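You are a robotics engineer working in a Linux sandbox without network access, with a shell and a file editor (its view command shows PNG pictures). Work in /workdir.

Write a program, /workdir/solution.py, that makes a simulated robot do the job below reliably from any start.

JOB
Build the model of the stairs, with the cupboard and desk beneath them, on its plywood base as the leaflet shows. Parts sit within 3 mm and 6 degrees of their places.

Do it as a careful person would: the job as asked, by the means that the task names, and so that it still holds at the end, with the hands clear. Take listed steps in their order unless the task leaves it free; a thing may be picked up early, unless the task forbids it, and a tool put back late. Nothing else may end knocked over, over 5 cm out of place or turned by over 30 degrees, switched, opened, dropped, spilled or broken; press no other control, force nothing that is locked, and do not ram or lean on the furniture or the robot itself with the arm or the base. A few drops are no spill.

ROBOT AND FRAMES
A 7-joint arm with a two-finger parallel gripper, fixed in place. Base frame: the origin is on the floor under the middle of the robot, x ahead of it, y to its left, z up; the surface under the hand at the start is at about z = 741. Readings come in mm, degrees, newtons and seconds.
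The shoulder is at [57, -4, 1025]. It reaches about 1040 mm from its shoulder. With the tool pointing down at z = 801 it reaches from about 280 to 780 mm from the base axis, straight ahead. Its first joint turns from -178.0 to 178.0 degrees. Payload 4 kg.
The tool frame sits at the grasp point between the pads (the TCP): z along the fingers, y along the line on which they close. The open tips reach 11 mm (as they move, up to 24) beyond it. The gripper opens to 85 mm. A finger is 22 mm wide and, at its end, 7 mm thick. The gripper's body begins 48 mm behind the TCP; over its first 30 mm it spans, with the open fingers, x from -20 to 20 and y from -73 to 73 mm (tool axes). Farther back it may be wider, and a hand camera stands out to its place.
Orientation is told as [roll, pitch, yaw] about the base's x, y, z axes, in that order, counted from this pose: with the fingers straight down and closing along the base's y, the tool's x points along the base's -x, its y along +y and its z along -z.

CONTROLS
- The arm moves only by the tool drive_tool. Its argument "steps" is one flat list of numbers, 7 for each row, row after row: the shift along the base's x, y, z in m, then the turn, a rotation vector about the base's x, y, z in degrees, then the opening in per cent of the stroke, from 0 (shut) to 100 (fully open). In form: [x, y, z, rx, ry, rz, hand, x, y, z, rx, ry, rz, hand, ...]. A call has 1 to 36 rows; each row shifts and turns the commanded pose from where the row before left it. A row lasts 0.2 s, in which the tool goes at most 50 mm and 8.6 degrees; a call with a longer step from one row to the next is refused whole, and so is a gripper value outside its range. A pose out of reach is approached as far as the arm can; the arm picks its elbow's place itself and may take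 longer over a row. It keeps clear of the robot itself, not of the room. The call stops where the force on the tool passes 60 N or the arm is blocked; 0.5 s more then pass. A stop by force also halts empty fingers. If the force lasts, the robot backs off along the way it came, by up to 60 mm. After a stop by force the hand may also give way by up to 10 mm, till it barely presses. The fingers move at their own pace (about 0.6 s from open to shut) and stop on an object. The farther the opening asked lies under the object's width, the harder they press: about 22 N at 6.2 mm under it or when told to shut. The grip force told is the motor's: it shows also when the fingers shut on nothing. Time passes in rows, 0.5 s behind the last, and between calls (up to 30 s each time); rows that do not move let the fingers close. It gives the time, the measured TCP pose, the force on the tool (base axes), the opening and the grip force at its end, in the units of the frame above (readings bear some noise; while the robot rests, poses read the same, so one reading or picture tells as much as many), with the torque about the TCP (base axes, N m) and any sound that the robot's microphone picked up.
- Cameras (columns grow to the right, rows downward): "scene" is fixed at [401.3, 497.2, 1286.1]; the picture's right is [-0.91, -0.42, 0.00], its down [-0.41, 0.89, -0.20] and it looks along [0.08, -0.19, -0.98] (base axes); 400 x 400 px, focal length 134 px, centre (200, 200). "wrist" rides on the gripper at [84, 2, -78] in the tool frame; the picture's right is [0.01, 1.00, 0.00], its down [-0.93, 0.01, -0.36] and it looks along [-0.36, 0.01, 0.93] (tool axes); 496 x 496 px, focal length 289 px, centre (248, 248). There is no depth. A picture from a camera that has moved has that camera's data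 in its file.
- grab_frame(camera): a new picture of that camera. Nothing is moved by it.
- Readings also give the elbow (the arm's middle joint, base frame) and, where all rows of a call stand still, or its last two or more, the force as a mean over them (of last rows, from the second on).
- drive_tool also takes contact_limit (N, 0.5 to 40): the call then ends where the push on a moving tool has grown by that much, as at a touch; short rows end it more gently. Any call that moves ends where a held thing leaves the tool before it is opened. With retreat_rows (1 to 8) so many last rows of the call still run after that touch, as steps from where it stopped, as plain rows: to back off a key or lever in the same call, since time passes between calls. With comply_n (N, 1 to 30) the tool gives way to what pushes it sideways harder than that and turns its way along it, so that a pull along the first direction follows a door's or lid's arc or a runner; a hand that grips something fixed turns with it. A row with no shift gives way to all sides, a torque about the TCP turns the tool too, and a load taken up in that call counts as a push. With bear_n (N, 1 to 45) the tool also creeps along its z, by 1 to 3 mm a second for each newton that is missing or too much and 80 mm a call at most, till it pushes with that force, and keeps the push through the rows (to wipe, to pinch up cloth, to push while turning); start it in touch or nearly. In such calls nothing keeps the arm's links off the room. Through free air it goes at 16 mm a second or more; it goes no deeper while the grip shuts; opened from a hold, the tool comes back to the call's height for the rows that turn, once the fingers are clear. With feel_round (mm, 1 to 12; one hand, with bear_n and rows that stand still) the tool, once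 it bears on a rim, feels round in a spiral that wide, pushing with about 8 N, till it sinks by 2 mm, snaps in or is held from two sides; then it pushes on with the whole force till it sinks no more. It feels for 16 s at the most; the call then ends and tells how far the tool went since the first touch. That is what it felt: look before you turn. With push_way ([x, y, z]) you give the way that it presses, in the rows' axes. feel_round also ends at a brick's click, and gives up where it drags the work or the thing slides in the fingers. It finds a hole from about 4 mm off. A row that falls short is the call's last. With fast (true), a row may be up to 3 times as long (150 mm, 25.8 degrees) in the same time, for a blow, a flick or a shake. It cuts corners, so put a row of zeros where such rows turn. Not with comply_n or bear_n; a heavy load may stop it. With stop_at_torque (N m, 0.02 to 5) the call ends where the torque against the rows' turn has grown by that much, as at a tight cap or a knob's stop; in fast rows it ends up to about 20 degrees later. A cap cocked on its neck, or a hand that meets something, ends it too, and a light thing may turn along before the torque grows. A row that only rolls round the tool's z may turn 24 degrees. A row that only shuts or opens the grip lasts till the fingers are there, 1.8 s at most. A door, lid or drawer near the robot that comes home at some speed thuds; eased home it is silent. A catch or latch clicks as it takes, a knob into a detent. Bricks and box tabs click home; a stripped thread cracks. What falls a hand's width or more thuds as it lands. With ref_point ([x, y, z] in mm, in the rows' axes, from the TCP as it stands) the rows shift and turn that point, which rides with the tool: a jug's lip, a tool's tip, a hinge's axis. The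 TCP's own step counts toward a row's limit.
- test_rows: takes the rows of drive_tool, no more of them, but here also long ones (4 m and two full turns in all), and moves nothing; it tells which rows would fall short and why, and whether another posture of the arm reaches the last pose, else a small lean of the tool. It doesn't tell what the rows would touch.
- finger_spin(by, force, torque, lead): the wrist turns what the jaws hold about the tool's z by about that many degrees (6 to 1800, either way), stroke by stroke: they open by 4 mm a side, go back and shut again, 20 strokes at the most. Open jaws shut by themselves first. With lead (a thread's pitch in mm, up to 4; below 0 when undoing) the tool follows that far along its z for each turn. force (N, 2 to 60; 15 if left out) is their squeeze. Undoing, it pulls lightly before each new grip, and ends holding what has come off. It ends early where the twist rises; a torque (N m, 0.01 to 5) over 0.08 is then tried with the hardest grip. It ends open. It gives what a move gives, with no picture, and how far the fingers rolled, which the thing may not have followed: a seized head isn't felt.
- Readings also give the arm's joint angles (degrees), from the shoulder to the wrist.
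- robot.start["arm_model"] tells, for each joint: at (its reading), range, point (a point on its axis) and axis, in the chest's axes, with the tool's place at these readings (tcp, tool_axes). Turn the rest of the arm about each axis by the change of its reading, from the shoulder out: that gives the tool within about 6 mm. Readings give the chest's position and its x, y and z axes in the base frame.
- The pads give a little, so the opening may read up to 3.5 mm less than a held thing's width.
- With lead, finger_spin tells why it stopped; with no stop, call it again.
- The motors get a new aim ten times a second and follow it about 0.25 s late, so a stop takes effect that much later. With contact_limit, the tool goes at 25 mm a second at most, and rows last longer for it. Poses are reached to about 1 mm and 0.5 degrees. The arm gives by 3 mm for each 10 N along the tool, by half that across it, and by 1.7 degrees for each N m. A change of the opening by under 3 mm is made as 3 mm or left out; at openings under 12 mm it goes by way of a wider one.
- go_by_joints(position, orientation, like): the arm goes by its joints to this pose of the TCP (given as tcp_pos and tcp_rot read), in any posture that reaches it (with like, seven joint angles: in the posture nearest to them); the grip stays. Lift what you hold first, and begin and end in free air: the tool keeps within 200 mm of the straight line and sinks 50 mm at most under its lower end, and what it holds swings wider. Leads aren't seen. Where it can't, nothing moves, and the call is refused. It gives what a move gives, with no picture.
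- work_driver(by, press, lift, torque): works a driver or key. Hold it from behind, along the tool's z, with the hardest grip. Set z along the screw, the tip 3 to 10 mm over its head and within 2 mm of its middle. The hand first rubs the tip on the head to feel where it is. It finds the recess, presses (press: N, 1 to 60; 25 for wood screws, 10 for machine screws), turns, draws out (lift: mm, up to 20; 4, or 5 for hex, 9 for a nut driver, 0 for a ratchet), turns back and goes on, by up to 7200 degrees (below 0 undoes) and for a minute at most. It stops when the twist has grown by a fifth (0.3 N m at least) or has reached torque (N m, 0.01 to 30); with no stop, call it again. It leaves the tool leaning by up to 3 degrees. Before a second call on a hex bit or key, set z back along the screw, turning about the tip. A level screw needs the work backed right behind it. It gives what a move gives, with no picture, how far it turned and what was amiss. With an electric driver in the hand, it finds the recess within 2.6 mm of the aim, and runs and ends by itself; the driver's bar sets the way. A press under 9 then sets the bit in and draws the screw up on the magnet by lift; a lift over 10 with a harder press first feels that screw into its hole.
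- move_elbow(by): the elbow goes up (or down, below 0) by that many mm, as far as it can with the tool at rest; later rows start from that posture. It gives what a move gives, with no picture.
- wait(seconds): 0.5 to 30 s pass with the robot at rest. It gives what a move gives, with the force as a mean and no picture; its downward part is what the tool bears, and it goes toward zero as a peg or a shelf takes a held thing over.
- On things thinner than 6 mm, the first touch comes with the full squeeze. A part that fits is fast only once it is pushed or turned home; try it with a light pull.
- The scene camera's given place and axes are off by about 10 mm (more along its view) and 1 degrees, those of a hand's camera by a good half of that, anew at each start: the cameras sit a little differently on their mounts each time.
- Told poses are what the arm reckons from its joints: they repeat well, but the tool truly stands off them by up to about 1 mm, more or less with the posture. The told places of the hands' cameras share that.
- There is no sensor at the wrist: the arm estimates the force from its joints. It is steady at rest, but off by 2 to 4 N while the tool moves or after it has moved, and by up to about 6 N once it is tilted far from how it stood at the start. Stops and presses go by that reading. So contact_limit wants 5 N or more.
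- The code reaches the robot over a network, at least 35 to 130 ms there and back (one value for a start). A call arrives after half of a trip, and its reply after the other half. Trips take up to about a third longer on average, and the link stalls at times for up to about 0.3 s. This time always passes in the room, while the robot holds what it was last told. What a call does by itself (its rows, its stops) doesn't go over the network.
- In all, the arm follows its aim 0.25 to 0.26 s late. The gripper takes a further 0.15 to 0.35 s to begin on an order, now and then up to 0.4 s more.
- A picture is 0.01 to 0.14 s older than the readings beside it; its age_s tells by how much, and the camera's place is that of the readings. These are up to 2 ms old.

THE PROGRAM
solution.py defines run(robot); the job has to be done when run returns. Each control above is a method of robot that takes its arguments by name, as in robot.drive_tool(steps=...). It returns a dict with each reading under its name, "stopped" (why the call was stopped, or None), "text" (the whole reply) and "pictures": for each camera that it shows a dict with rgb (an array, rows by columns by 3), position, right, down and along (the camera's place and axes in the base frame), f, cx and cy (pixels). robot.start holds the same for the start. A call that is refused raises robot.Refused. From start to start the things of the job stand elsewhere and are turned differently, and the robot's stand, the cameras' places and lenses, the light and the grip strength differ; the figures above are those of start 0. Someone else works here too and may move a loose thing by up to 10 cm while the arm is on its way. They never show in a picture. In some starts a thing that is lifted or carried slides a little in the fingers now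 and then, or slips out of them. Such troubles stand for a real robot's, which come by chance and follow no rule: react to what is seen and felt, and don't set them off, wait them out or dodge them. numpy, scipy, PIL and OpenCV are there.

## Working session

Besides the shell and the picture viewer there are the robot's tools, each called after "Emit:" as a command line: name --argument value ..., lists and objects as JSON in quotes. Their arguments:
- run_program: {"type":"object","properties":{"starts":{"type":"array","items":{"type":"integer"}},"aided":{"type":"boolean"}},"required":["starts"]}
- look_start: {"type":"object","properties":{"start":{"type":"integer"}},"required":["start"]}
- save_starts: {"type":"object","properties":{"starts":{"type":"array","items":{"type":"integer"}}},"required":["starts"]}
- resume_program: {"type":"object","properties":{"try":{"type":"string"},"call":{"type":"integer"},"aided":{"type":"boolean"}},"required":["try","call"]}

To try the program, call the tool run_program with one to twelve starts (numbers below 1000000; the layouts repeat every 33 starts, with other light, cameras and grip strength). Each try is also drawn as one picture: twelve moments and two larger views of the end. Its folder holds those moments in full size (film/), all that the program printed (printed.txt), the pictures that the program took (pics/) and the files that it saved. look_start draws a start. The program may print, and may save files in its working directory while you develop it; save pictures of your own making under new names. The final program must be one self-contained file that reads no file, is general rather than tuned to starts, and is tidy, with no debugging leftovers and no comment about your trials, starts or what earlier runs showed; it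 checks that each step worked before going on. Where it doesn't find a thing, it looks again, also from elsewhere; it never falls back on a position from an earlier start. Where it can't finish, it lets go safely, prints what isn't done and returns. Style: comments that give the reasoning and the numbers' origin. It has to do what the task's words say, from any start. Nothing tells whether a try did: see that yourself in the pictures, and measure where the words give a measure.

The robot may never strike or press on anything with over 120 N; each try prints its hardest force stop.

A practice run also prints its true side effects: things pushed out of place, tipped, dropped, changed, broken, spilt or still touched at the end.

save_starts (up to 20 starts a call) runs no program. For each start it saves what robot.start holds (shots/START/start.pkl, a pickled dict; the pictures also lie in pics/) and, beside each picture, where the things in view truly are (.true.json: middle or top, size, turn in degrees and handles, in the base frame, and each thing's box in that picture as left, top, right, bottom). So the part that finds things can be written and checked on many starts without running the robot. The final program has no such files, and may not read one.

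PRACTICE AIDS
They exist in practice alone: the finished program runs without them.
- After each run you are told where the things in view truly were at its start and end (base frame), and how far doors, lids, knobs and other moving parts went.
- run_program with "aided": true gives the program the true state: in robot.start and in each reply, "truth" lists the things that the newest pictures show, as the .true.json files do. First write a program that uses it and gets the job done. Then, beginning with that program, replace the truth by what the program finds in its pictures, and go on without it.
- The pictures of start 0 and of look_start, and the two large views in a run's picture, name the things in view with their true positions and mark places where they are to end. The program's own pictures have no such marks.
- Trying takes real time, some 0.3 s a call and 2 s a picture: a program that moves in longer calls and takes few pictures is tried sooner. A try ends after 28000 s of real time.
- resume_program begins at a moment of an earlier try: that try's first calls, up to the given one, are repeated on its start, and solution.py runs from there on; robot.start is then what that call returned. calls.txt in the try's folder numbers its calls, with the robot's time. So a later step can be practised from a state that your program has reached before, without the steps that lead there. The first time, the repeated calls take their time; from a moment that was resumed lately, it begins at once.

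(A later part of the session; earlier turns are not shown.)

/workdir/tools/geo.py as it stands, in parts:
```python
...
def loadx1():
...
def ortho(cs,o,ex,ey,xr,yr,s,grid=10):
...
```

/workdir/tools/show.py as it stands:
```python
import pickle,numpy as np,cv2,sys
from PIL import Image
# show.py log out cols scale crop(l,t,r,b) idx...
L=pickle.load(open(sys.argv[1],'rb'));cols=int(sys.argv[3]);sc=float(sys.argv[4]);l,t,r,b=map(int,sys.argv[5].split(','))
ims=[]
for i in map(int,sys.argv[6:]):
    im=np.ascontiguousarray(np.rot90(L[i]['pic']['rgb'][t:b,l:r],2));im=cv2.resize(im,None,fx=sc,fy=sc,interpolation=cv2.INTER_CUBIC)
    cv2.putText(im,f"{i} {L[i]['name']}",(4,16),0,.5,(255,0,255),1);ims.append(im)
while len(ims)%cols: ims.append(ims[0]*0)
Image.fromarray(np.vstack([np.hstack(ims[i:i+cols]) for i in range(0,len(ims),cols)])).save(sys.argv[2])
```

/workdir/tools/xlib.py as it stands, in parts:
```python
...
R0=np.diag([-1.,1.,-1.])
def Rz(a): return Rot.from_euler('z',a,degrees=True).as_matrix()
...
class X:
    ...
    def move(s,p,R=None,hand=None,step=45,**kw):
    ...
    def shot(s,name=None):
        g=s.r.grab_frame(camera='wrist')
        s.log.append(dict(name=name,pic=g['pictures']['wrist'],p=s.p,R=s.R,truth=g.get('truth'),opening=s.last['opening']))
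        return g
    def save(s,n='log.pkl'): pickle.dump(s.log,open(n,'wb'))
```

View /workdir/v/a.png

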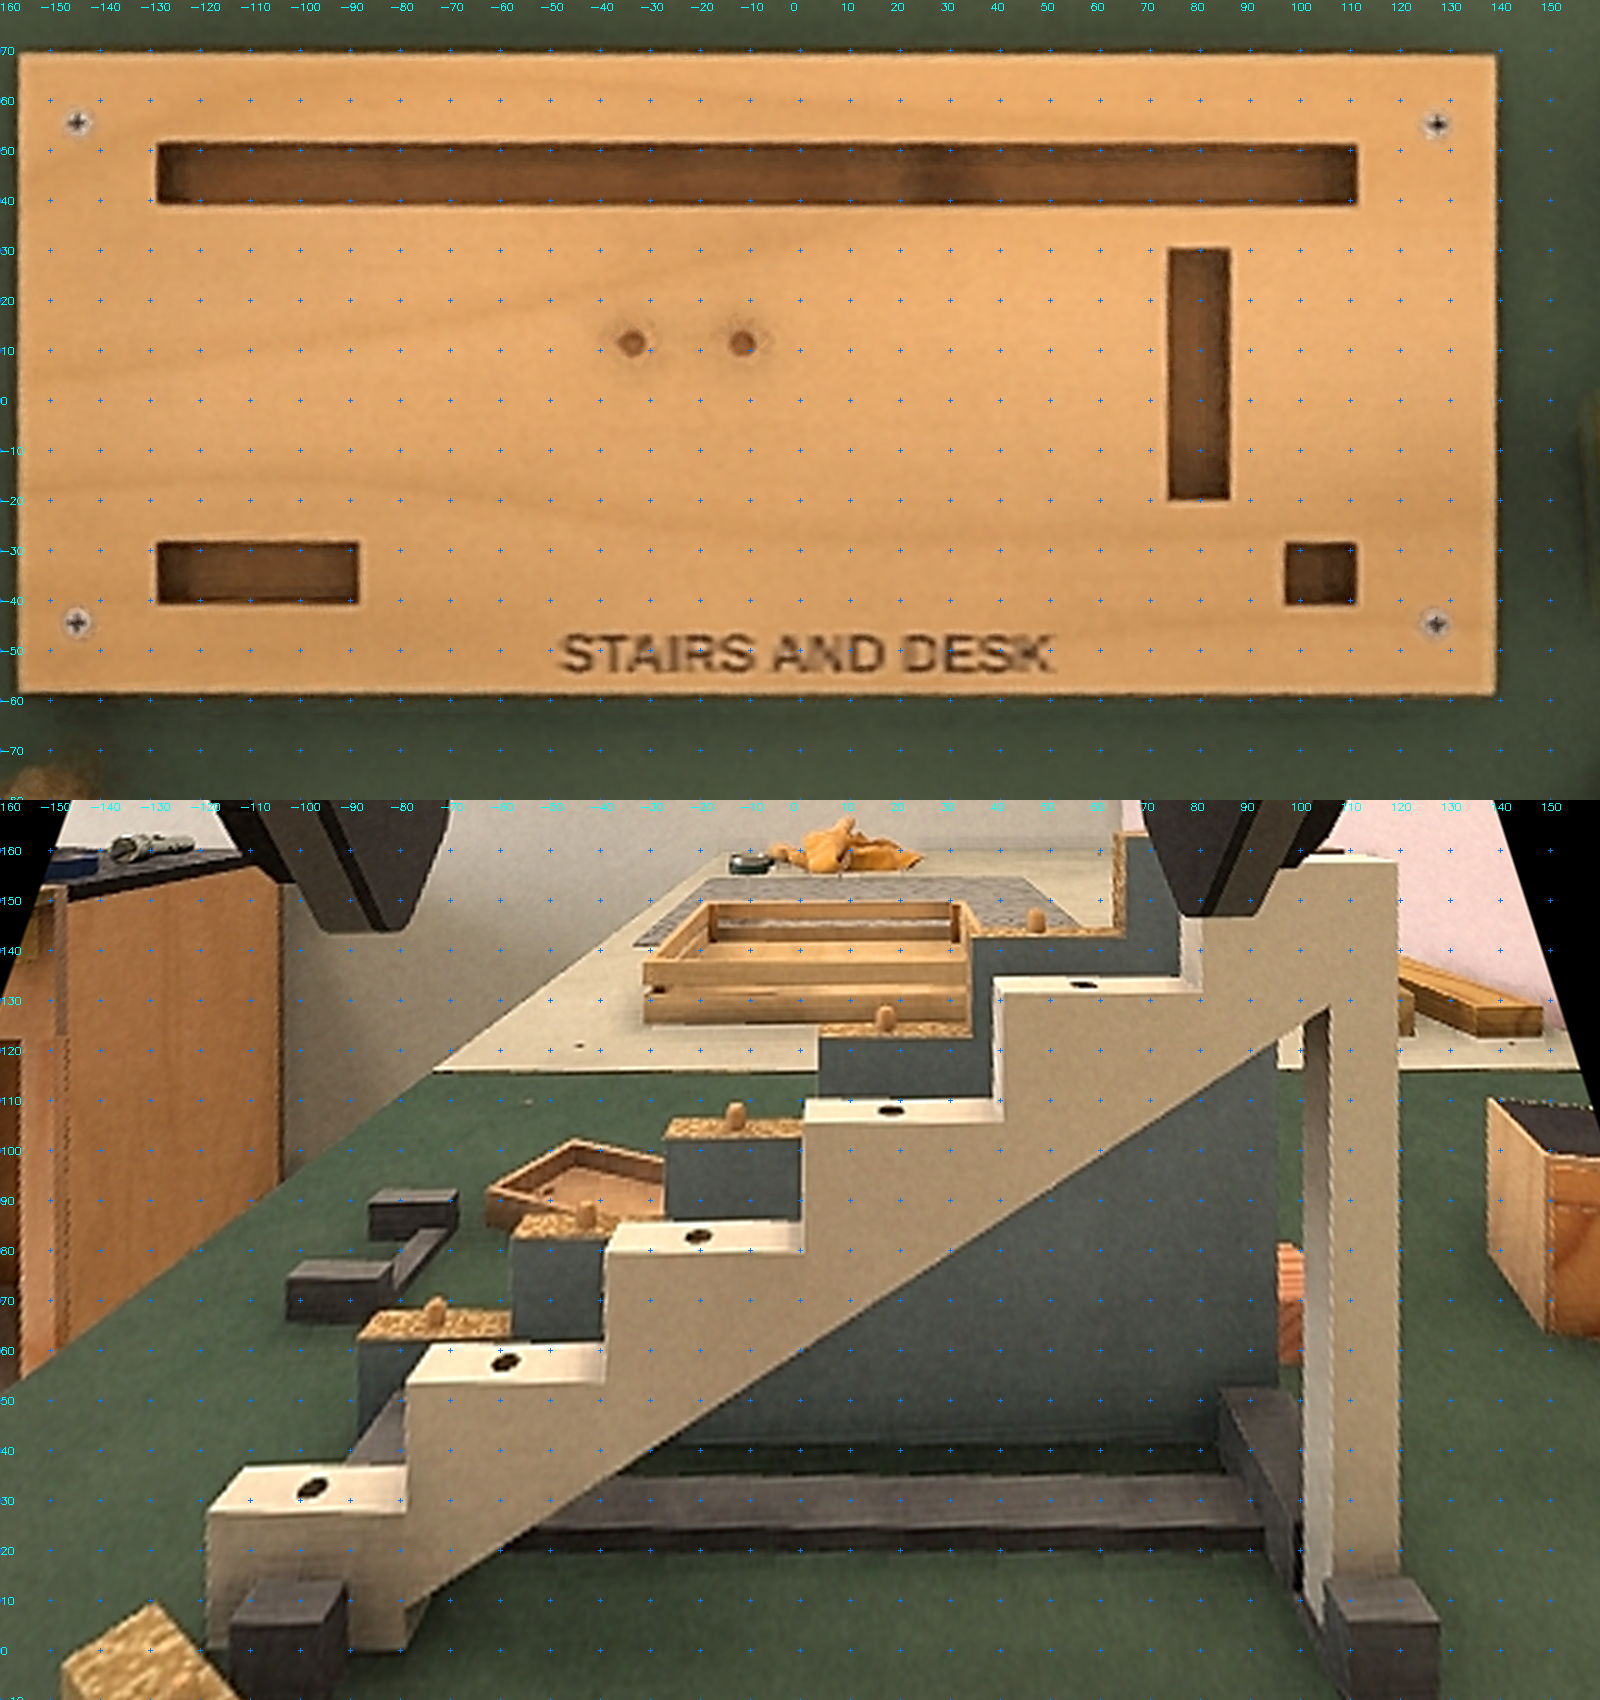

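```bash
cd /workdir; cat tools/xlib.py > solution.py; cat >> solution.py <<'E'
def run(robot):
    np.set_printoptions(precision=2,suppress=True)
    x=X(robot)
    R=Rz(86)@R0
    rng=np.random.default_rng(0)
    for k in range(4):
        tgt=np.array([528,-130,850.])+rng.uniform(-40,40,3)
        s=''
        for i in range(6):
            x.move(tgt,R); s+=f' {x.p-tgt}{Rot.from_matrix(x.R@R.T).as_rotvec(degrees=True).round(1)}'
        print(s)
    for i in range(3):
        x.last=robot.drive_tool(steps=[0,0,0,0,0,0,100]); print('zero',x.p,x.last['tcp_rot'],x.last['force'])
    for i in range(8):
        x.last=robot.drive_tool(steps=[0.0002,0,0,0,0,0,100]); print('x+.2',x.p,x.last['tcp_rot'],x.last['force'],robot.grab_frame(camera='wrist')['pictures']['wrist']['position'])
    x.move([533,-130,900],R)
    x.move([533,-130,800],R); print(x.p); x.shot('a'); x.last=robot.wait(seconds=1); print(x.p); x.shot('b')
    for h in (100,85,70,60,50,40,30,20,14,0):
        x.last=robot.drive_tool(steps=[0,0,0,0,0,0,h]); x.hand=h; print(h,x.last['opening'],x.last['t'],x.last['finger_force']); x.shot(f'open{h}')
    for h in (0,15,50,65,100):
        x.move([520,-100,785],R,hand=h)
        x.last=robot.drive_tool(steps=[0,0,0,0,0,0,h]); f0=x.last['force']
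        x.move([520,-100,755],R,step=1.5,contact_limit=6); print('touch',h,f0,x.p,x.last['force'],x.last['t'])
        for i in range(4):
            x.last=robot.drive_tool(steps=[0,0,-0.001,0,0,0,h]+[0,0,0,0,0,0,h]*2); print('   ',x.p,x.last['force'])
    x.move([450,200,1000],R)
    sc=robot.start['pictures']['scene']
    c=sc['position']+sc['along']*260
    print(c)
    for h in (100,15):
      for yaw in (25,115):
        x.move([c[0],c[1],1150],Rz(yaw)@R0,hand=h)
        g=robot.grab_frame(camera='scene'); x.log.append(dict(name=f'scene{h}_{yaw}',pic=g['pictures']['scene'],p=x.p,R=x.R,opening=x.last['opening']))
    print(robot.test_rows(steps=[0.5,0,-0.3,0,0,0,100])['text'])
    print(robot.test_rows(steps=[0.1,-0.2,-0.1,0,0,-170,100]))
    x.save()
E
```

```text
(no output)
```

Emit:
run_program --starts '[1]' --aided true

```text
start 1: the program ran to its end; ended at 127 s after 115 calls; force stops 0; side effects: none; picture: runs/005_start1/film.png
truly, at the start (base frame, mm): model cupboard middle [798.0, 181.0, 760.0], turned -21.0 degrees; model desk leg middle [441.0, 30.0, 759.0], turned -127.0 degrees; model desk well middle [459.0, 264.0, 739.0], turned -28.0 degrees; model desk lid middle [658.0, 191.0, 735.0], turned -4.0 degrees; wall string middle [533.0, 141.0, 817.0], turned -4.0 degrees; open string middle [529.0, 86.0, 814.0], turned -4.0 degrees; stair tread middle [409.0, -347.0, 745.0], turned -21.0 degrees; newel post middle [339.0, -316.0, 790.0], turned -94.0 degrees; stair tread middle [405.0, -484.0, 745.0], turned -12.0 degrees; baluster middle [333.0, -403.0, 784.0], turned -94.0 degrees; stair tread middle [493.0, -351.0, 745.0], turned 0.0 degrees; baluster middle [330.0, -443.0, 784.0], turned -94.0 degrees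; stair tread middle [492.0, -474.0, 745.0], turned 14.0 degrees; baluster middle [327.0, -483.0, 784.0], turned -94.0 degrees; stair tread middle [563.0, -372.0, 745.0], turned 0.0 degrees; baluster middle [324.0, -523.0, 784.0], turned -94.0 degrees
truly, at the end (base frame, mm): model cupboard middle [798.0, 181.0, 760.0], turned -21.0 degrees; model desk well middle [459.0, 264.0, 739.0], turned -28.0 degrees; model desk lid middle [658.0, 191.0, 735.0], turned -4.0 degrees; wall string middle [533.0, 141.0, 817.0], turned -4.0 degrees; open string middle [529.0, 86.0, 814.0], turned -4.0 degrees; stair tread middle [409.0, -347.0, 745.0], turned -21.0 degrees; stair tread middle [405.0, -484.0, 745.0], turned -12.0 degrees; handrail middle [367.0, -117.0, 750.0], turned -127.0 degrees
.5] [-0.7, 0.2, 0.6] 78.0
    [ 519.1 -100.4  770.4] [-1.4, 0.2, 2.6]
    [ 519.7 -100.4  770.2] [-1.2, 0.3, 4.0]
    [ 519.7 -100.6  770.1] [-0.6, -0.1, 5.9]
    [ 519.7 -100.6  770.1] [-1.2, -0.1, 7.8]
STOP stopped in row 18: the force on the tool changed by as much as was asked; the commanded pose now lies on the row's line, as far along as the tool got
short [ 520. -100.  755.] [ 519.8 -100.1  761.4] [-22.2, 45.2, -15.0, 100.8, 17.7, 36.5, -96.6]
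touch 100 [-0.9, 0.1, -1.1] [ 519.8 -100.1  761.4] [-0.3, 0.0, 1.5] 88.9
    [ 519.8 -100.1  761.2] [-0.2, 0.0, 2.9]
    [ 520.  -100.1  761.1] [-0.5, 0.2, 4.9]
    [ 520.  -100.1  761.1] [-0.2, 0.8, 6.9]
    [ 520.  -100.1  761.1] [-0.6, 1.0, 8.8]
[ 311.99  334.61 1246.87]
would fall short: row 1 (row 1: joint 4 at its end (1 is at the shoulder); short by 156.0 mm and 0.0 degrees; no clear posture reaches the last pose from here; it does with the tool turned by [13.0, -27.0, 0.0] degrees about the base axes)
{'stopped': None, 'text': 'would fall short: row 1 (row 1: joint 6, 7 at its end (1 is at the shoulder); short by 23.0 mm and 16.0 degrees; another posture of the arm reaches the last pose)', 'would fall short': 'row 1 (row 1: joint 6, 7 at its end (1 is at the shoulder); short by 23.0 mm and 16.0 degrees; another posture of the arm reaches the last pose)', 'truth': [{'name': 'model cupboard', 'centre': [798.0, 181.0, 760.0], 'size': [60.0, 50.0, 56.0], 'yaw': -21.0, 'tilt': 0, 'foot_top_z': [732.0, 788.0]}, {'name': 'model desk well', 'centre': [459.0, 264.0, 739.0], 'size': [89.0, 50.0, 14.0], 'yaw': -28.0, 'tilt': 0, 'foot_top_z': [732.0, 746.0]}, {'name': 'model desk lid', 'centre': [658.0, 191.0, 735.0], 'size': [89.0, 56.0, 16.0], 'yaw': -4.0, 'tilt': 12, 'foot_top_z': [721.0, 748.0]}, {'name': 'wall string', 'centre': [533.0, 141.0, 817.0], 'size': [240.0, 12.0, 164.0], 'yaw': -4.0, 'tilt': 0, 'foot_top_z': [735.0, 899.0]}, {'name': 'open string', 'centre': [529.0, 86.0, 814.0], 'size': [240.0, 12.0, 158.0], 'yaw': -4.0, 'tilt': 0, 'foot_top_z': [735.0, 893.0]}, {'name': 'stair tread', 'centre': [409.0, -347.0, 745.0], 'size': [43.0, 100.0, 6.0], 'yaw': -21.0, 'tilt': 0, 'foot_top_z': [742.0, 748.0]}, {'name': 'stair tread', 'centre': [405.0, -484.0, 745.0],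 'size': [43.0, 100.0, 6.0], 'yaw': -12.0, 'tilt': 0, 'foot_top_z': [742.0, 748.0]}, {'name': 'handrail', 'centre': [367.0, -117.0, 750.0], 'size': [216.0, 16.0, 144.0], 'yaw': -127.0, 'tilt': 90, 'foot_top_z': [742.0, 758.0]}], 'pictures': {}}
```

```bash
cd /workdir; cat runs/005_start1/printed.txt; cp runs/005_start1/log.pkl data/grip.pkl
```

```text
 [-1.16 -1.68 -0.38][0.1 0.1 0.1] [ 0.74  1.82 -0.58][0.1 0.1 0.1] [-0.16 -0.58  0.72][-0.3 -0.1 -0.3] [-0.66  0.32 -0.28][0.1 0.2 0.2] [0.74 0.02 0.62][-0.  -0.3 -0.1] [ 0.04 -0.38 -0.48][-0.  -0.3 -0.2]
 [-0.62  0.44  0.08][0.  0.  0.3] [ 0.08 -0.36 -0.02][ 0.1  0.2 -0.2] [ 0.18 -0.16 -0.12][ 0.1  0.2 -0.2] [ 0.08  0.14 -0.12][-0.3  0.   0.3] [0.08 0.14 0.08][ 0.3 -0.2 -0.1] [0.48 0.74 0.38][-0.2  0.3 -0. ]
 [-0.43 -0.66 -1.19][ 0.1 -0.1 -0. ] [0.17 0.04 0.61][ 0.1 -0.3 -0. ] [-0.23  0.14  0.71][-0.2  0.1 -0. ] [-0.33  0.14 -0.59][-0.2  0.2 -0. ] [-0.43 -0.16  1.01][ 0.1 -0.3 -0. ] [ 0.37  0.34 -0.69][-0.2  0.1 -0.1]
 [ 0.19  0.03 -0.42][0.3 0.3 0.4] [-0.11 -0.07 -0.02][ 0.1 -0.4 -0.1] [ 0.29 -0.07  0.18][-0.2  0.  -0.1] [-0.01  0.03 -0.02][ 0.2  0.3 -0.1] [ 0.19  0.03 -0.02][-0.2  0.  -0.1] [ 0.09  0.03 -0.02][-0.2  0.  -0.1]
zero [ 562.9 -104.6  810.1] [0.0, 0.2, 85.9] [0.8, -0.5, 0.1]
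zero [ 562.9 -104.6  810.1] [0.0, 0.2, 85.9] [0.7, -0.6, 0.1]
zero [ 562.9 -104.6  810.1] [0.0, 0.2, 85.9] [0.7, -0.5, 0.0]
x+.2 [ 562.9 -104.6  810.2] [0.0, 0.2, 85.9] [0.8, -0.5, 0.1] [ 555.  -183.6  883. ]
x+.2 [ 562.9 -104.6  810.1] [0.0, 0.2, 85.9] [0.8, -0.6, 0.1] [ 555.  -183.6  883. ]
x+.2 [ 562.9 -104.6  810.1] [0.0, 0.2, 85.9] [0.8, -0.6, 0.0] [ 554.9 -183.6  882.9]
x+.2 [ 562.9 -104.6  810.1] [0.0, 0.2, 85.9] [0.7, -0.5, -0.1] [ 555.  -183.6  882.9]
x+.2 [ 562.9 -104.6  810.1] [0.0, 0.2, 85.9] [0.6, -0.5, 0.3] [ 554.9 -183.6  882.9]
x+.2 [ 563.9 -104.1  810.1] [0.0, 0.2, 85.9] [0.1, -0.7, -0.2] [ 556.  -183.1  882.9]
x+.2 [ 563.9 -104.1  810.2] [0.0, 0.2, 85.9] [0.1, -0.6, -0.3] [ 555.9 -183.2  883. ]
x+.2 [ 563.9 -104.2  810.2] [0.0, 0.2, 85.9] [0.3, -0.6, -0.2] [ 555.9 -183.2  883. ]
[ 533.8 -129.6  798.9]
[ 533.5 -130.   799.3]
100 85.2 37.2 0.0
85 72.4 38.4 0.0
70 59.2 39.8 0.0
60 51.2 41.0 0.1
50 42.3 42.3 0.1
40 34.3 43.3 0.0
30 25.2 44.4 0.1
20 17.2 45.4 0.1
14 12.4 46.5 0.1
0 0.0 47.7 43.7
STOP stopped in row 10: the force on the tool changed by as much as was asked; the commanded pose now lies on the row's line, as far along as the tool got
short [ 520. -100.  755.] [ 520.1 -100.4  773.9] [-23.4, 44.0, -16.9, 100.6, 19.0, 38.3, -97.8]
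touch 0 [0.3, -1.6, -0.6] [ 520.1 -100.4  773.9] [0.2, -0.3, 1.7] 51.9
    [ 520.2 -100.3  773.9] [-0.1, -0.1, 3.9]
    [ 520.2 -100.3  773.9] [-0.7, -0.1, 5.9]
    [ 520.2 -100.3  773.9] [-1.2, 0.1, 8.0]
    [ 520.2 -100.3  773.9] [-1.7, 0.2, 10.1]
STOP stopped in row 7: the force on the tool changed by as much as was asked; the commanded pose now lies on the row's line, as far along as the tool got
short [ 520. -100.  755.] [520.1 -99.8 774.4] [-23.1, 43.8, -16.5, 100.7, 18.5, 38.1, -97.9]
touch 15 [1.4, -1.0, -0.3] [520.1 -99.8 774.4] [0.3, -0.9, 2.4] 60.6
    [520.1 -99.8 774.4] [-0.3, -0.8, 4.7]
    [520.1 -99.8 774.4] [-0.8, -0.7, 6.6]
    [520.2 -99.8 774.3] [-1.4, -0.6, 8.7]
    [520.2 -99.8 774.3] [-2.1, -0.5, 10.7]
STOP stopped in row 4: the force on the tool changed by as much as was asked; the commanded pose now lies on the row's line, as far along as the tool got
short [ 520. -100.  755.] [520.2 -99.8 781.1] [-23.0, 43.0, -16.5, 100.6, 18.1, 38.7, -97.1]
touch 50 [0.1, -0.4, 0.8] [520.2 -99.8 781.1] [0.5, 0.3, 2.6] 68.8
    [520.1 -99.6 781.2] [1.6, 2.0, 3.9]
    [520.  -99.6 781.1] [1.1, 1.9, 5.5]
    [520.5 -99.4 781. ] [0.5, 2.1, 7.4]
    [521.4 -99.5 780.4] [0.9, 2.0, 8.1]
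STOP stopped in row 10: the force on the tool changed by as much as was asked; the commanded pose now lies on the row's line, as far along as the tool got
short [ 520. -100.  755.] [ 519.2 -100.4  770.5] [-22.4, 44.3, -15.6, 100.5, 18.0, 38.1, -97.4]
touch 65 [-1.0, -1.0, 0.0] [ 519.2 -100.4  770.5] [-0.7, 0.2, 0.6] 78.0
    [ 519.1 -100.4  770.4] [-1.4, 0.2, 2.6]
    [ 519.7 -100.4  770.2] [-1.2, 0.3, 4.0]
    [ 519.7 -100.6  770.1] [-0.6, -0.1, 5.9]
    [ 519.7 -100.6  770.1] [-1.2, -0.1, 7.8]
STOP stopped in row 18: the force on the tool changed by as much as was asked; the commanded pose now lies on the row's line, as far along as the tool got
short [ 520. -100.  755.] [ 519.8 -100.1  761.4] [-22.2, 45.2, -15.0, 100.8, 17.7, 36.5, -96.6]
touch 100 [-0.9, 0.1, -1.1] [ 519.8 -100.1  761.4] [-0.3, 0.0, 1.5] 88.9
    [ 519.8 -100.1  761.2] [-0.2, 0.0, 2.9]
    [ 520.  -100.1  761.1] [-0.5, 0.2, 4.9]
    [ 520.  -100.1  761.1] [-0.2, 0.8, 6.9]
    [ 520.  -100.1  761.1] [-0.6, 1.0, 8.8]
[ 311.99  334.61 1246.87]
would fall short: row 1 (row 1: joint 4 at its end (1 is at the shoulder); short by 156.0 mm and 0.0 degrees; no clear posture reaches the last pose from here; it does with the tool turned by [13.0, -27.0, 0.0] degrees about the base axes)
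{'stopped': None, 'text': 'would fall short: row 1 (row 1: joint 6, 7 at its end (1 is at the shoulder); short by 23.0 mm and 16.0 degrees; another posture of the arm reaches the last pose)', 'would fall short': 'row 1 (row 1: joint 6, 7 at its end (1 is at the shoulder); short by 23.0 mm and 16.0 degrees; another posture of the arm reaches the last pose)', 'truth': [{'name': 'model cupboard', 'centre': [798.0, 181.0, 760.0], 'size': [60.0, 50.0, 56.0], 'yaw': -21.0, 'tilt': 0, 'foot_top_z': [732.0, 788.0]}, {'name': 'model desk well', 'centre': [459.0, 264.0, 739.0], 'size': [89.0, 50.0, 14.0], 'yaw': -28.0, 'tilt': 0, 'foot_top_z': [732.0, 746.0]}, {'name': 'model desk lid', 'centre': [658.0, 191.0, 735.0], 'size': [89.0, 56.0, 16.0], 'yaw': -4.0, 'tilt': 12, 'foot_top_z': [721.0, 748.0]}, {'name': 'wall string', 'centre': [533.0, 141.0, 817.0], 'size': [240.0, 12.0, 164.0], 'yaw': -4.0, 'tilt': 0, 'foot_top_z': [735.0, 899.0]}, {'name': 'open string', 'centre': [529.0, 86.0, 814.0], 'size': [240.0, 12.0, 158.0], 'yaw': -4.0, 'tilt': 0, 'foot_top_z': [735.0, 893.0]}, {'name': 'stair tread', 'centre': [409.0, -347.0, 745.0], 'size': [43.0, 100.0, 6.0], 'yaw': -21.0, 'tilt': 0, 'foot_top_z': [742.0, 748.0]}, {'name': 'stair tread', 'centre': [405.0, -484.0, 745.0], 'size': [43.0, 100.0, 6.0], 'yaw': -12.0, 'tilt': 0, 'foot_top_z': [742.0, 748.0]}, {'name': 'handrail', 'centre': [367.0, -117.0, 750.0], 'size': [216.0, 16.0, 144.0], 'yaw': -127.0, 'tilt': 90, 'foot_top_z': [742.0, 758.0]}], 'pictures': {}}
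```

```bash
cd /workdir; python3 tools/show.py data/grip.pkl v/a.png 4 0.95 0,0,496,496 2 5 8 10; python3 tools/show.py data/grip.pkl v/b.png 4 1.57 50,50,350,350 12 13 14 15; python3 -c "
from PIL import Image
a=Image.open('v/a.png');b=Image.open('v/b.png');c=Image.new('RGB',(a.width,a.height+b.height));c.paste(a,(0,0));c.paste(b,(0,a.height));c.save('v/a.png')"
```

```text
(no output)
```

View /workdir/v/a.png

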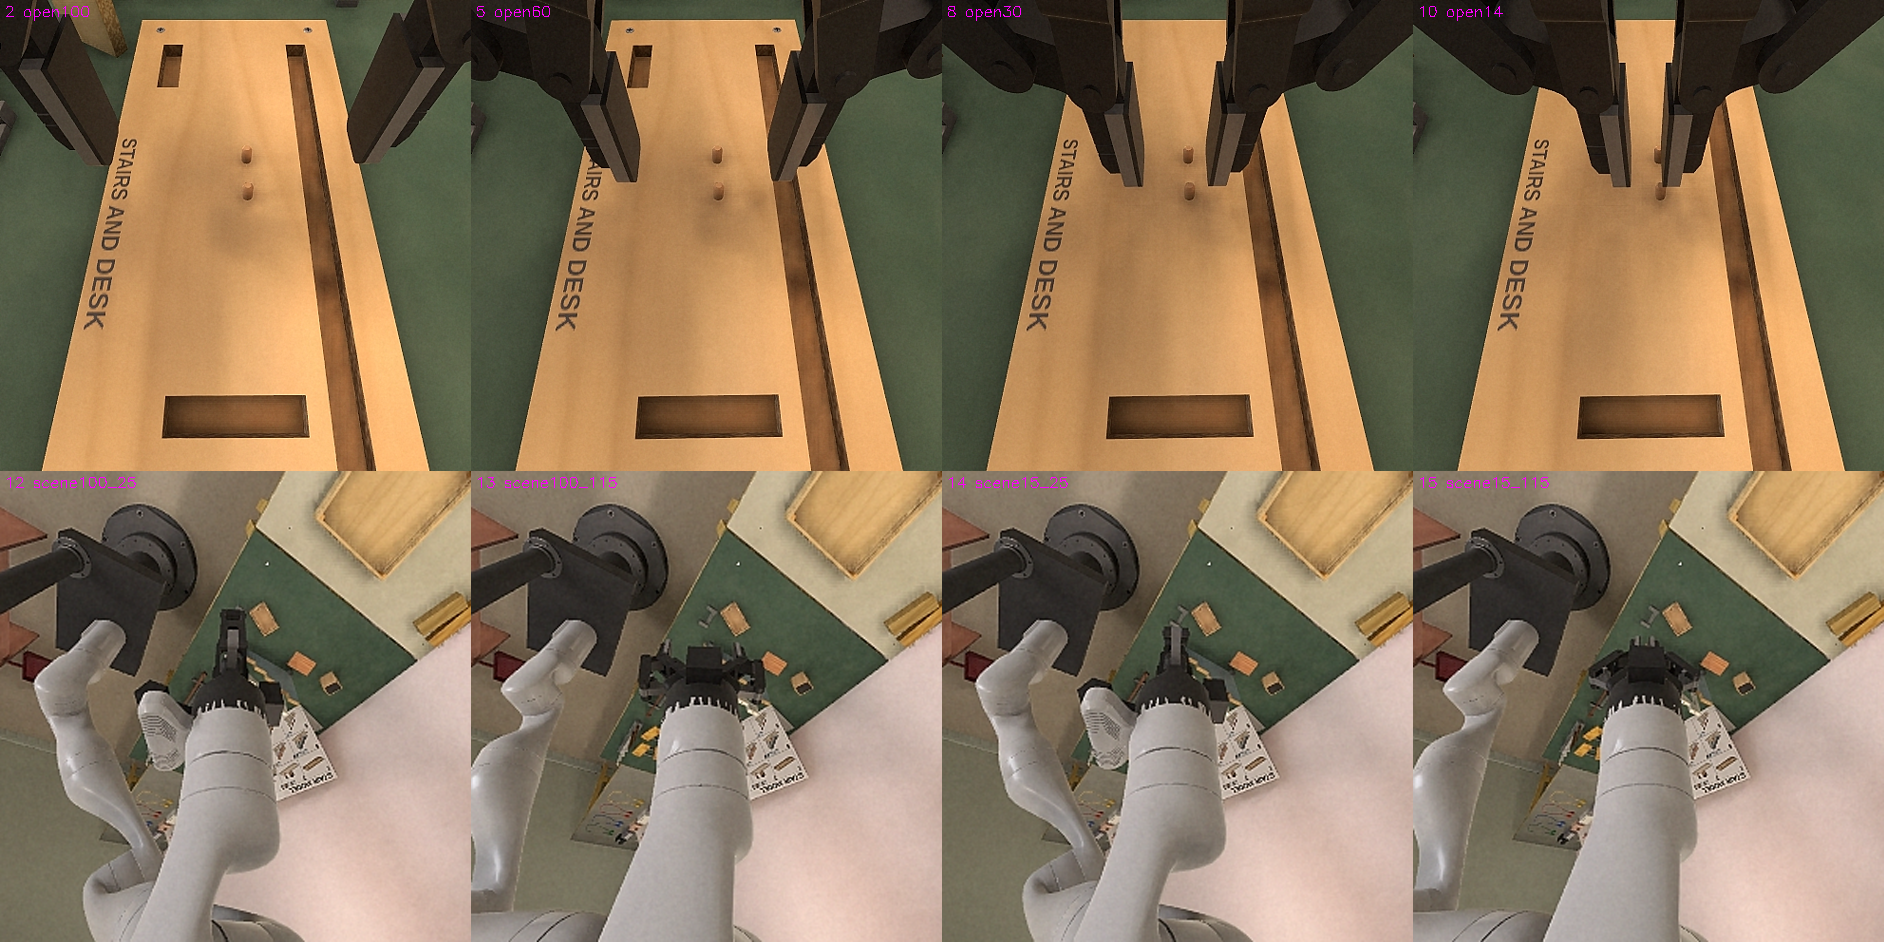

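```bash
cd /workdir
mkdir -p src; cat > src/10_geometry.py <<'E'
import itertools

import cv2
import numpy as np
from scipy.spatial import ConvexHull
from scipy.spatial.transform import Rotation

# ----------------------------------------------------------------------------
# Rigid geometry. A pose is a 4 x 4 matrix; lengths are in mm, angles in degrees.
# ----------------------------------------------------------------------------

EX, EY, EZ = np.eye(3)


def pose(position=(0, 0, 0), axes=np.eye(3)):
    T = np.eye(4)
    T[:3, :3], T[:3, 3] = axes, position
    return T


def shift(x=0.0, y=0.0, z=0.0):
    return pose((x, y, z))


def turn(vector, about=(0, 0, 0)):
    """The turn by a rotation vector about a point."""
    R = Rotation.from_rotvec(vector, degrees=True).as_matrix()
    return pose(about - R @ about, R)


def inv(T):
    return pose(-T[:3, :3].T @ T[:3, 3], T[:3, :3].T)


def apply(T, points):
    return np.asarray(points) @ T[:3, :3].T + T[:3, 3]


def norm(v):
    return np.linalg.norm(v, axis=-1)


def unit(v):
    return v / np.maximum(norm(v), 1e-9)[..., None]


def wrap(angle):
    return (angle + 180) % 360 - 180


def bearing(v):
    return np.degrees(np.arctan2(v[1], v[0]))


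def angle_between(a, b):
    return np.degrees(np.arccos(np.clip(unit(a) @ unit(b), -1, 1)))


def turn_between(A, B):
    """The rotation vector, in the outer frame, that takes A's axes to B's."""
    return Rotation.from_matrix(B[:3, :3] @ A[:3, :3].T).as_rotvec(degrees=True)


def along_line(a, b, spacing):
    """Evenly spread points between a and b, the ends left out."""
    n = max(1, int(round(norm(b - a) / spacing)))
    return a + np.outer((np.arange(n) + 0.5) / n, b - a)


class Solid:
    """A convex body, kept as its corners, face planes and edges."""

    def __init__(self, corners):
        self.corners = np.array(corners, float)
        hull = ConvexHull(self.corners)
        planes, face = np.unique(hull.equations.round(5) + 0.0, axis=0, return_inverse=True)
        self.normals, self.offsets = planes[:, :3], planes[:, 3]
        self.triangles = list(zip(self.corners[hull.simplices], hull.equations[:, :3]))
        self.edges = []
        for i, neighbours in enumerate(hull.neighbors):
            for k, j in enumerate(neighbours):
                if face[i] < face[j]:
                    a, b = self.corners[np.delete(hull.simplices[i], k)]
                    self.edges.append((a, b, self.normals[face[i]], self.normals[face[j]]))

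    def distance(self, points):
        """Signed distance; it errs on the small side beyond edges and corners."""
        return (self.normals @ points.T + self.offsets[:, None]).max(0)

    def hides(self, points, eye):
        """Which of the lines from the points to the eye pass through the body."""
        start = self.normals @ points.T + self.offsets[:, None]
        rate = (self.normals @ eye + self.offsets)[:, None] - start
        cross = -start / np.where(abs(rate) < 1e-9, -1e-9, rate)
        enter = np.where(rate < 1e-9, cross, 0).max(0)
        leave = np.where(rate >= 1e-9, cross, 1).min(0)
        return np.maximum(enter, 0) < np.minimum(leave, 1)

    def skin(self, spacing):
        """Points spread over the faces, with their normals."""
        points, normals = [], []
        for (a, b, c), normal in self.triangles:
            n = int(round(norm(np.cross(b - a, c - a)) / 2 / spacing ** 2))
            uv = (0.3 + np.outer(np.arange(n), (0.7549, 0.5698))) % 1   # an even (R2) sequence
            uv = np.where(uv.sum(1, keepdims=True) > 1, 1 - uv, uv)
            points.append(a + uv @ [b - a, c - a])
            normals.append(np.tile(normal, (n, 1)))
        return np.vstack(points), np.vstack(normals)

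    def cloud(self, spacing):
        """Points on the corners, edges and faces, for clearance tests."""
        lines = [along_line(a, b, spacing) for a, b, _, _ in self.edges if norm(b - a) > spacing]
        return np.vstack([self.corners, self.skin(spacing)[0]] + lines)


def box(xs, ys, zs):
    """A box; a single number stands for a size centred on zero."""
    return Solid(list(itertools.product(*[(-s / 2, s / 2) if np.isscalar(s) else s for s in (xs, ys, zs)])))


def circle(x, y, z, radius, n=12):
    a = np.arange(n) * 2 * np.pi / n
    return np.c_[x + radius * np.cos(a), y + radius * np.sin(a), np.full(n, z)]


def rectangle(x, y, z, length, width):
    return np.array([(x + i * length / 2, y + j * width / 2, z) for i, j in ((-1, -1), (1, -1), (1, 1), (-1, 1))])


def rod(x, y, zs, radius):
    return Solid(np.vstack([circle(x, y, z, radius, 8) for z in zs]))


class Shape:
    """What a thing looks like and the room that it takes.

    solids  convex pieces whose outer edges show in pictures
    marks   (closed outline, face normal): rims of holes and slots
    turned  (x, y, [(z, radius), ...]): round pieces, which show their silhouette
    """

    def __init__(self, colour, solids=(), marks=(), turned=(), spacing=3.0):
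        self.colour, self.turned = colour, turned
        rods = [rod(x, y, (z0, z1), (r0 + r1) / 2) for x, y, profile in turned
                for (z0, r0), (z1, r1) in zip(profile, profile[1:]) if z1 - z0 > 1]
        self.opaque, self.solids = list(solids) or rods, list(solids) + rods
        self.flat_sided = bool(solids)
        self.cloud = np.vstack([s.cloud(8) for s in self.solids])
        self.corners = self.cloud[ConvexHull(self.cloud).vertices]
        self.low, self.high = self.corners.min(0), self.corners.max(0)
        self.centre, self.radius = (self.low + self.high) / 2, norm(self.high - self.low) / 2

        # One row per edge point: place, tangent and the normals of the two faces that meet there.
        rows = [np.zeros((0, 4, 3))]
        for solid in solids:
            for a, b, n1, n2 in solid.edges:
                p = along_line(a, b, spacing)
                # Where another piece covers one of the faces, there is no edge to see.
                for n, m in ((n1, n2), (n2, n1)):
                    p = p[self.distance(p + 0.1 * n - 0.3 * unit(m - (m @ n) * n)) > 0]
                rows.append(np.stack(np.broadcast_arrays(p, unit(b - a), n1, n2), 1))
        for outline, n in marks:
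            for a, b in zip(outline, np.roll(outline, -1, 0)):
                rows.append(np.stack(np.broadcast_arrays(along_line(a, b, spacing), unit(b - a), n, n), 1))
        for x, y, profile in turned:
            for (z0, r0), (z1, r1) in zip(profile, profile[1:]):
                if z0 == z1:
                    out = circle(0, 0, 0, 1, 16)
                    rim = (x, y, z0) + max(r0, r1) * out
                    rows.append(np.stack(np.broadcast_arrays(rim, np.cross(EZ, out), np.sign(r0 - r1) * EZ, out), 1))
        self.edges = np.vstack(rows)

        points, normals = map(np.vstack, zip(*[s.skin(2 * spacing if solids else spacing) for s in self.opaque]))
        outside = self.distance(points + 0.1 * normals) > 0
        self.skin, self.skin_normals = points[outside], normals[outside]

    def distance(self, points):
        return np.min([s.distance(points) for s in self.solids], 0)

    def hides(self, points, eye):
        return np.any([s.hides(points, eye) for s in self.opaque], 0)

    def outline(self, eye):
        """The edge points that an eye in the shape's frame can see, and their tangents."""
        p, t, n1, n2 = self.edges.transpose(1, 0, 2)
        look = unit(eye - p)
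        seen = np.maximum((look * n1).sum(1), (look * n2).sum(1)) > 0.05
        points, tangents = [p[seen]], [t[seen]]
        for x, y, profile in self.turned:
            foot = np.array([x, y, 0.0])
            e = eye - foot
            towards = unit(e * (1, 1, 0))
            for (z0, r0), (z1, r1) in zip(profile, profile[1:]):
                # The eye's rays graze a cone where its normal is square to them.
                cosine = (r0 + (r1 - r0) / max(z1 - z0, 1e-6) * (e[2] - z0)) / max(norm(e[:2]), 1e-6)
                if z1 > z0 and abs(cosine) < 0.9:
                    for side in (-1, 1):
                        out = cosine * towards + side * np.sqrt(1 - cosine ** 2) * np.cross(EZ, towards)
                        a, b = foot + r0 * out + z0 * EZ, foot + r1 * out + z1 * EZ
                        points.append(along_line(a, b, 2.0))
                        tangents.append(np.tile(unit(b - a), (len(points[-1]), 1)))
        points, tangents = np.vstack(points), np.vstack(tangents)
        look = unit(eye - points)
        if self.flat_sided:
            hidden = self.hides(points + 0.5 * look, eye)
        else:
            ray = points[:, None] + look[:, None] * np.arange(1.0, 100, 1.5)[:, None]
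            z, r = np.transpose(self.turned[0][2])
            hidden = (norm(ray[..., :2]) < np.interp(ray[..., 2], z, r, 0, 0) - 0.1).any(1)
        return points[~hidden], tangents[~hidden]


E
cat > tools/m1.py <<'E'
import sys; sys.path.insert(0,'/workdir/tools')
from geo import *
L,C=loadx1();ez=np.array([0,0,1.])
def axes(a): a=np.radians(a);return np.array([np.cos(a),np.sin(a),0]),np.array([-np.sin(a),np.cos(a),0])
def side(i,o,xr,yr,s):
    o=np.array(o,float);d=C[i]['position']-o;d[2]=0;d/=np.linalg.norm(d);return ortho([C[i]],o,np.cross(ez,d),ez,xr,yr,s)
a=np.hstack([side(41,[339,-316,737],(-15,15),(0,115),7),side(41,[333,-403,737],(-15,15),(0,115),7),side(38,[330,-443,737],(-15,15),(0,115),7)])
ex,ey=axes(-21);o=np.array([798,181,732.])
b=ortho([C[86]],o-25*ey,ex,ez,(-40,40),(-5,65),7)
ex,ey=axes(-127);b2=ortho([C[66]],np.array([441,30,732])+6*ex,ey,ez,(-40,40),(20,65),7)
ex,ey=axes(-28);c=ortho([C[i] for i in (69,70,71,72)],[459,264,736],ex,ey,(-50,50),(-30,30),7)
ex,ey=axes(-21);d=ortho([C[i] for i in (31,32,33,34)],[409,-347,748],-ey,ex,(-50,50),(-27,28),7)
top=np.hstack([a,np.vstack([b,b2]),np.vstack([c,d])])
ex,ey=axes(-94);r=ortho([C[46]],[367,-117,758],ex,ey,(70,140),(-17,17),9);r2=ortho([C[58]],[367,-117,758],ex,ey,(-140,-70),(-17,17),9)
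ex,ey=axes(-4);l=ortho([C[81]],np.array([658,191,732])-44.5*ex,-ey,ez,(-35,35),(-7,27),9)
Image.fromarray(np.vstack([top,np.hstack([r2,r,l])])).save('/workdir/v/a.png')
E
python3 tools/m1.py
```

```text
(no output)
```

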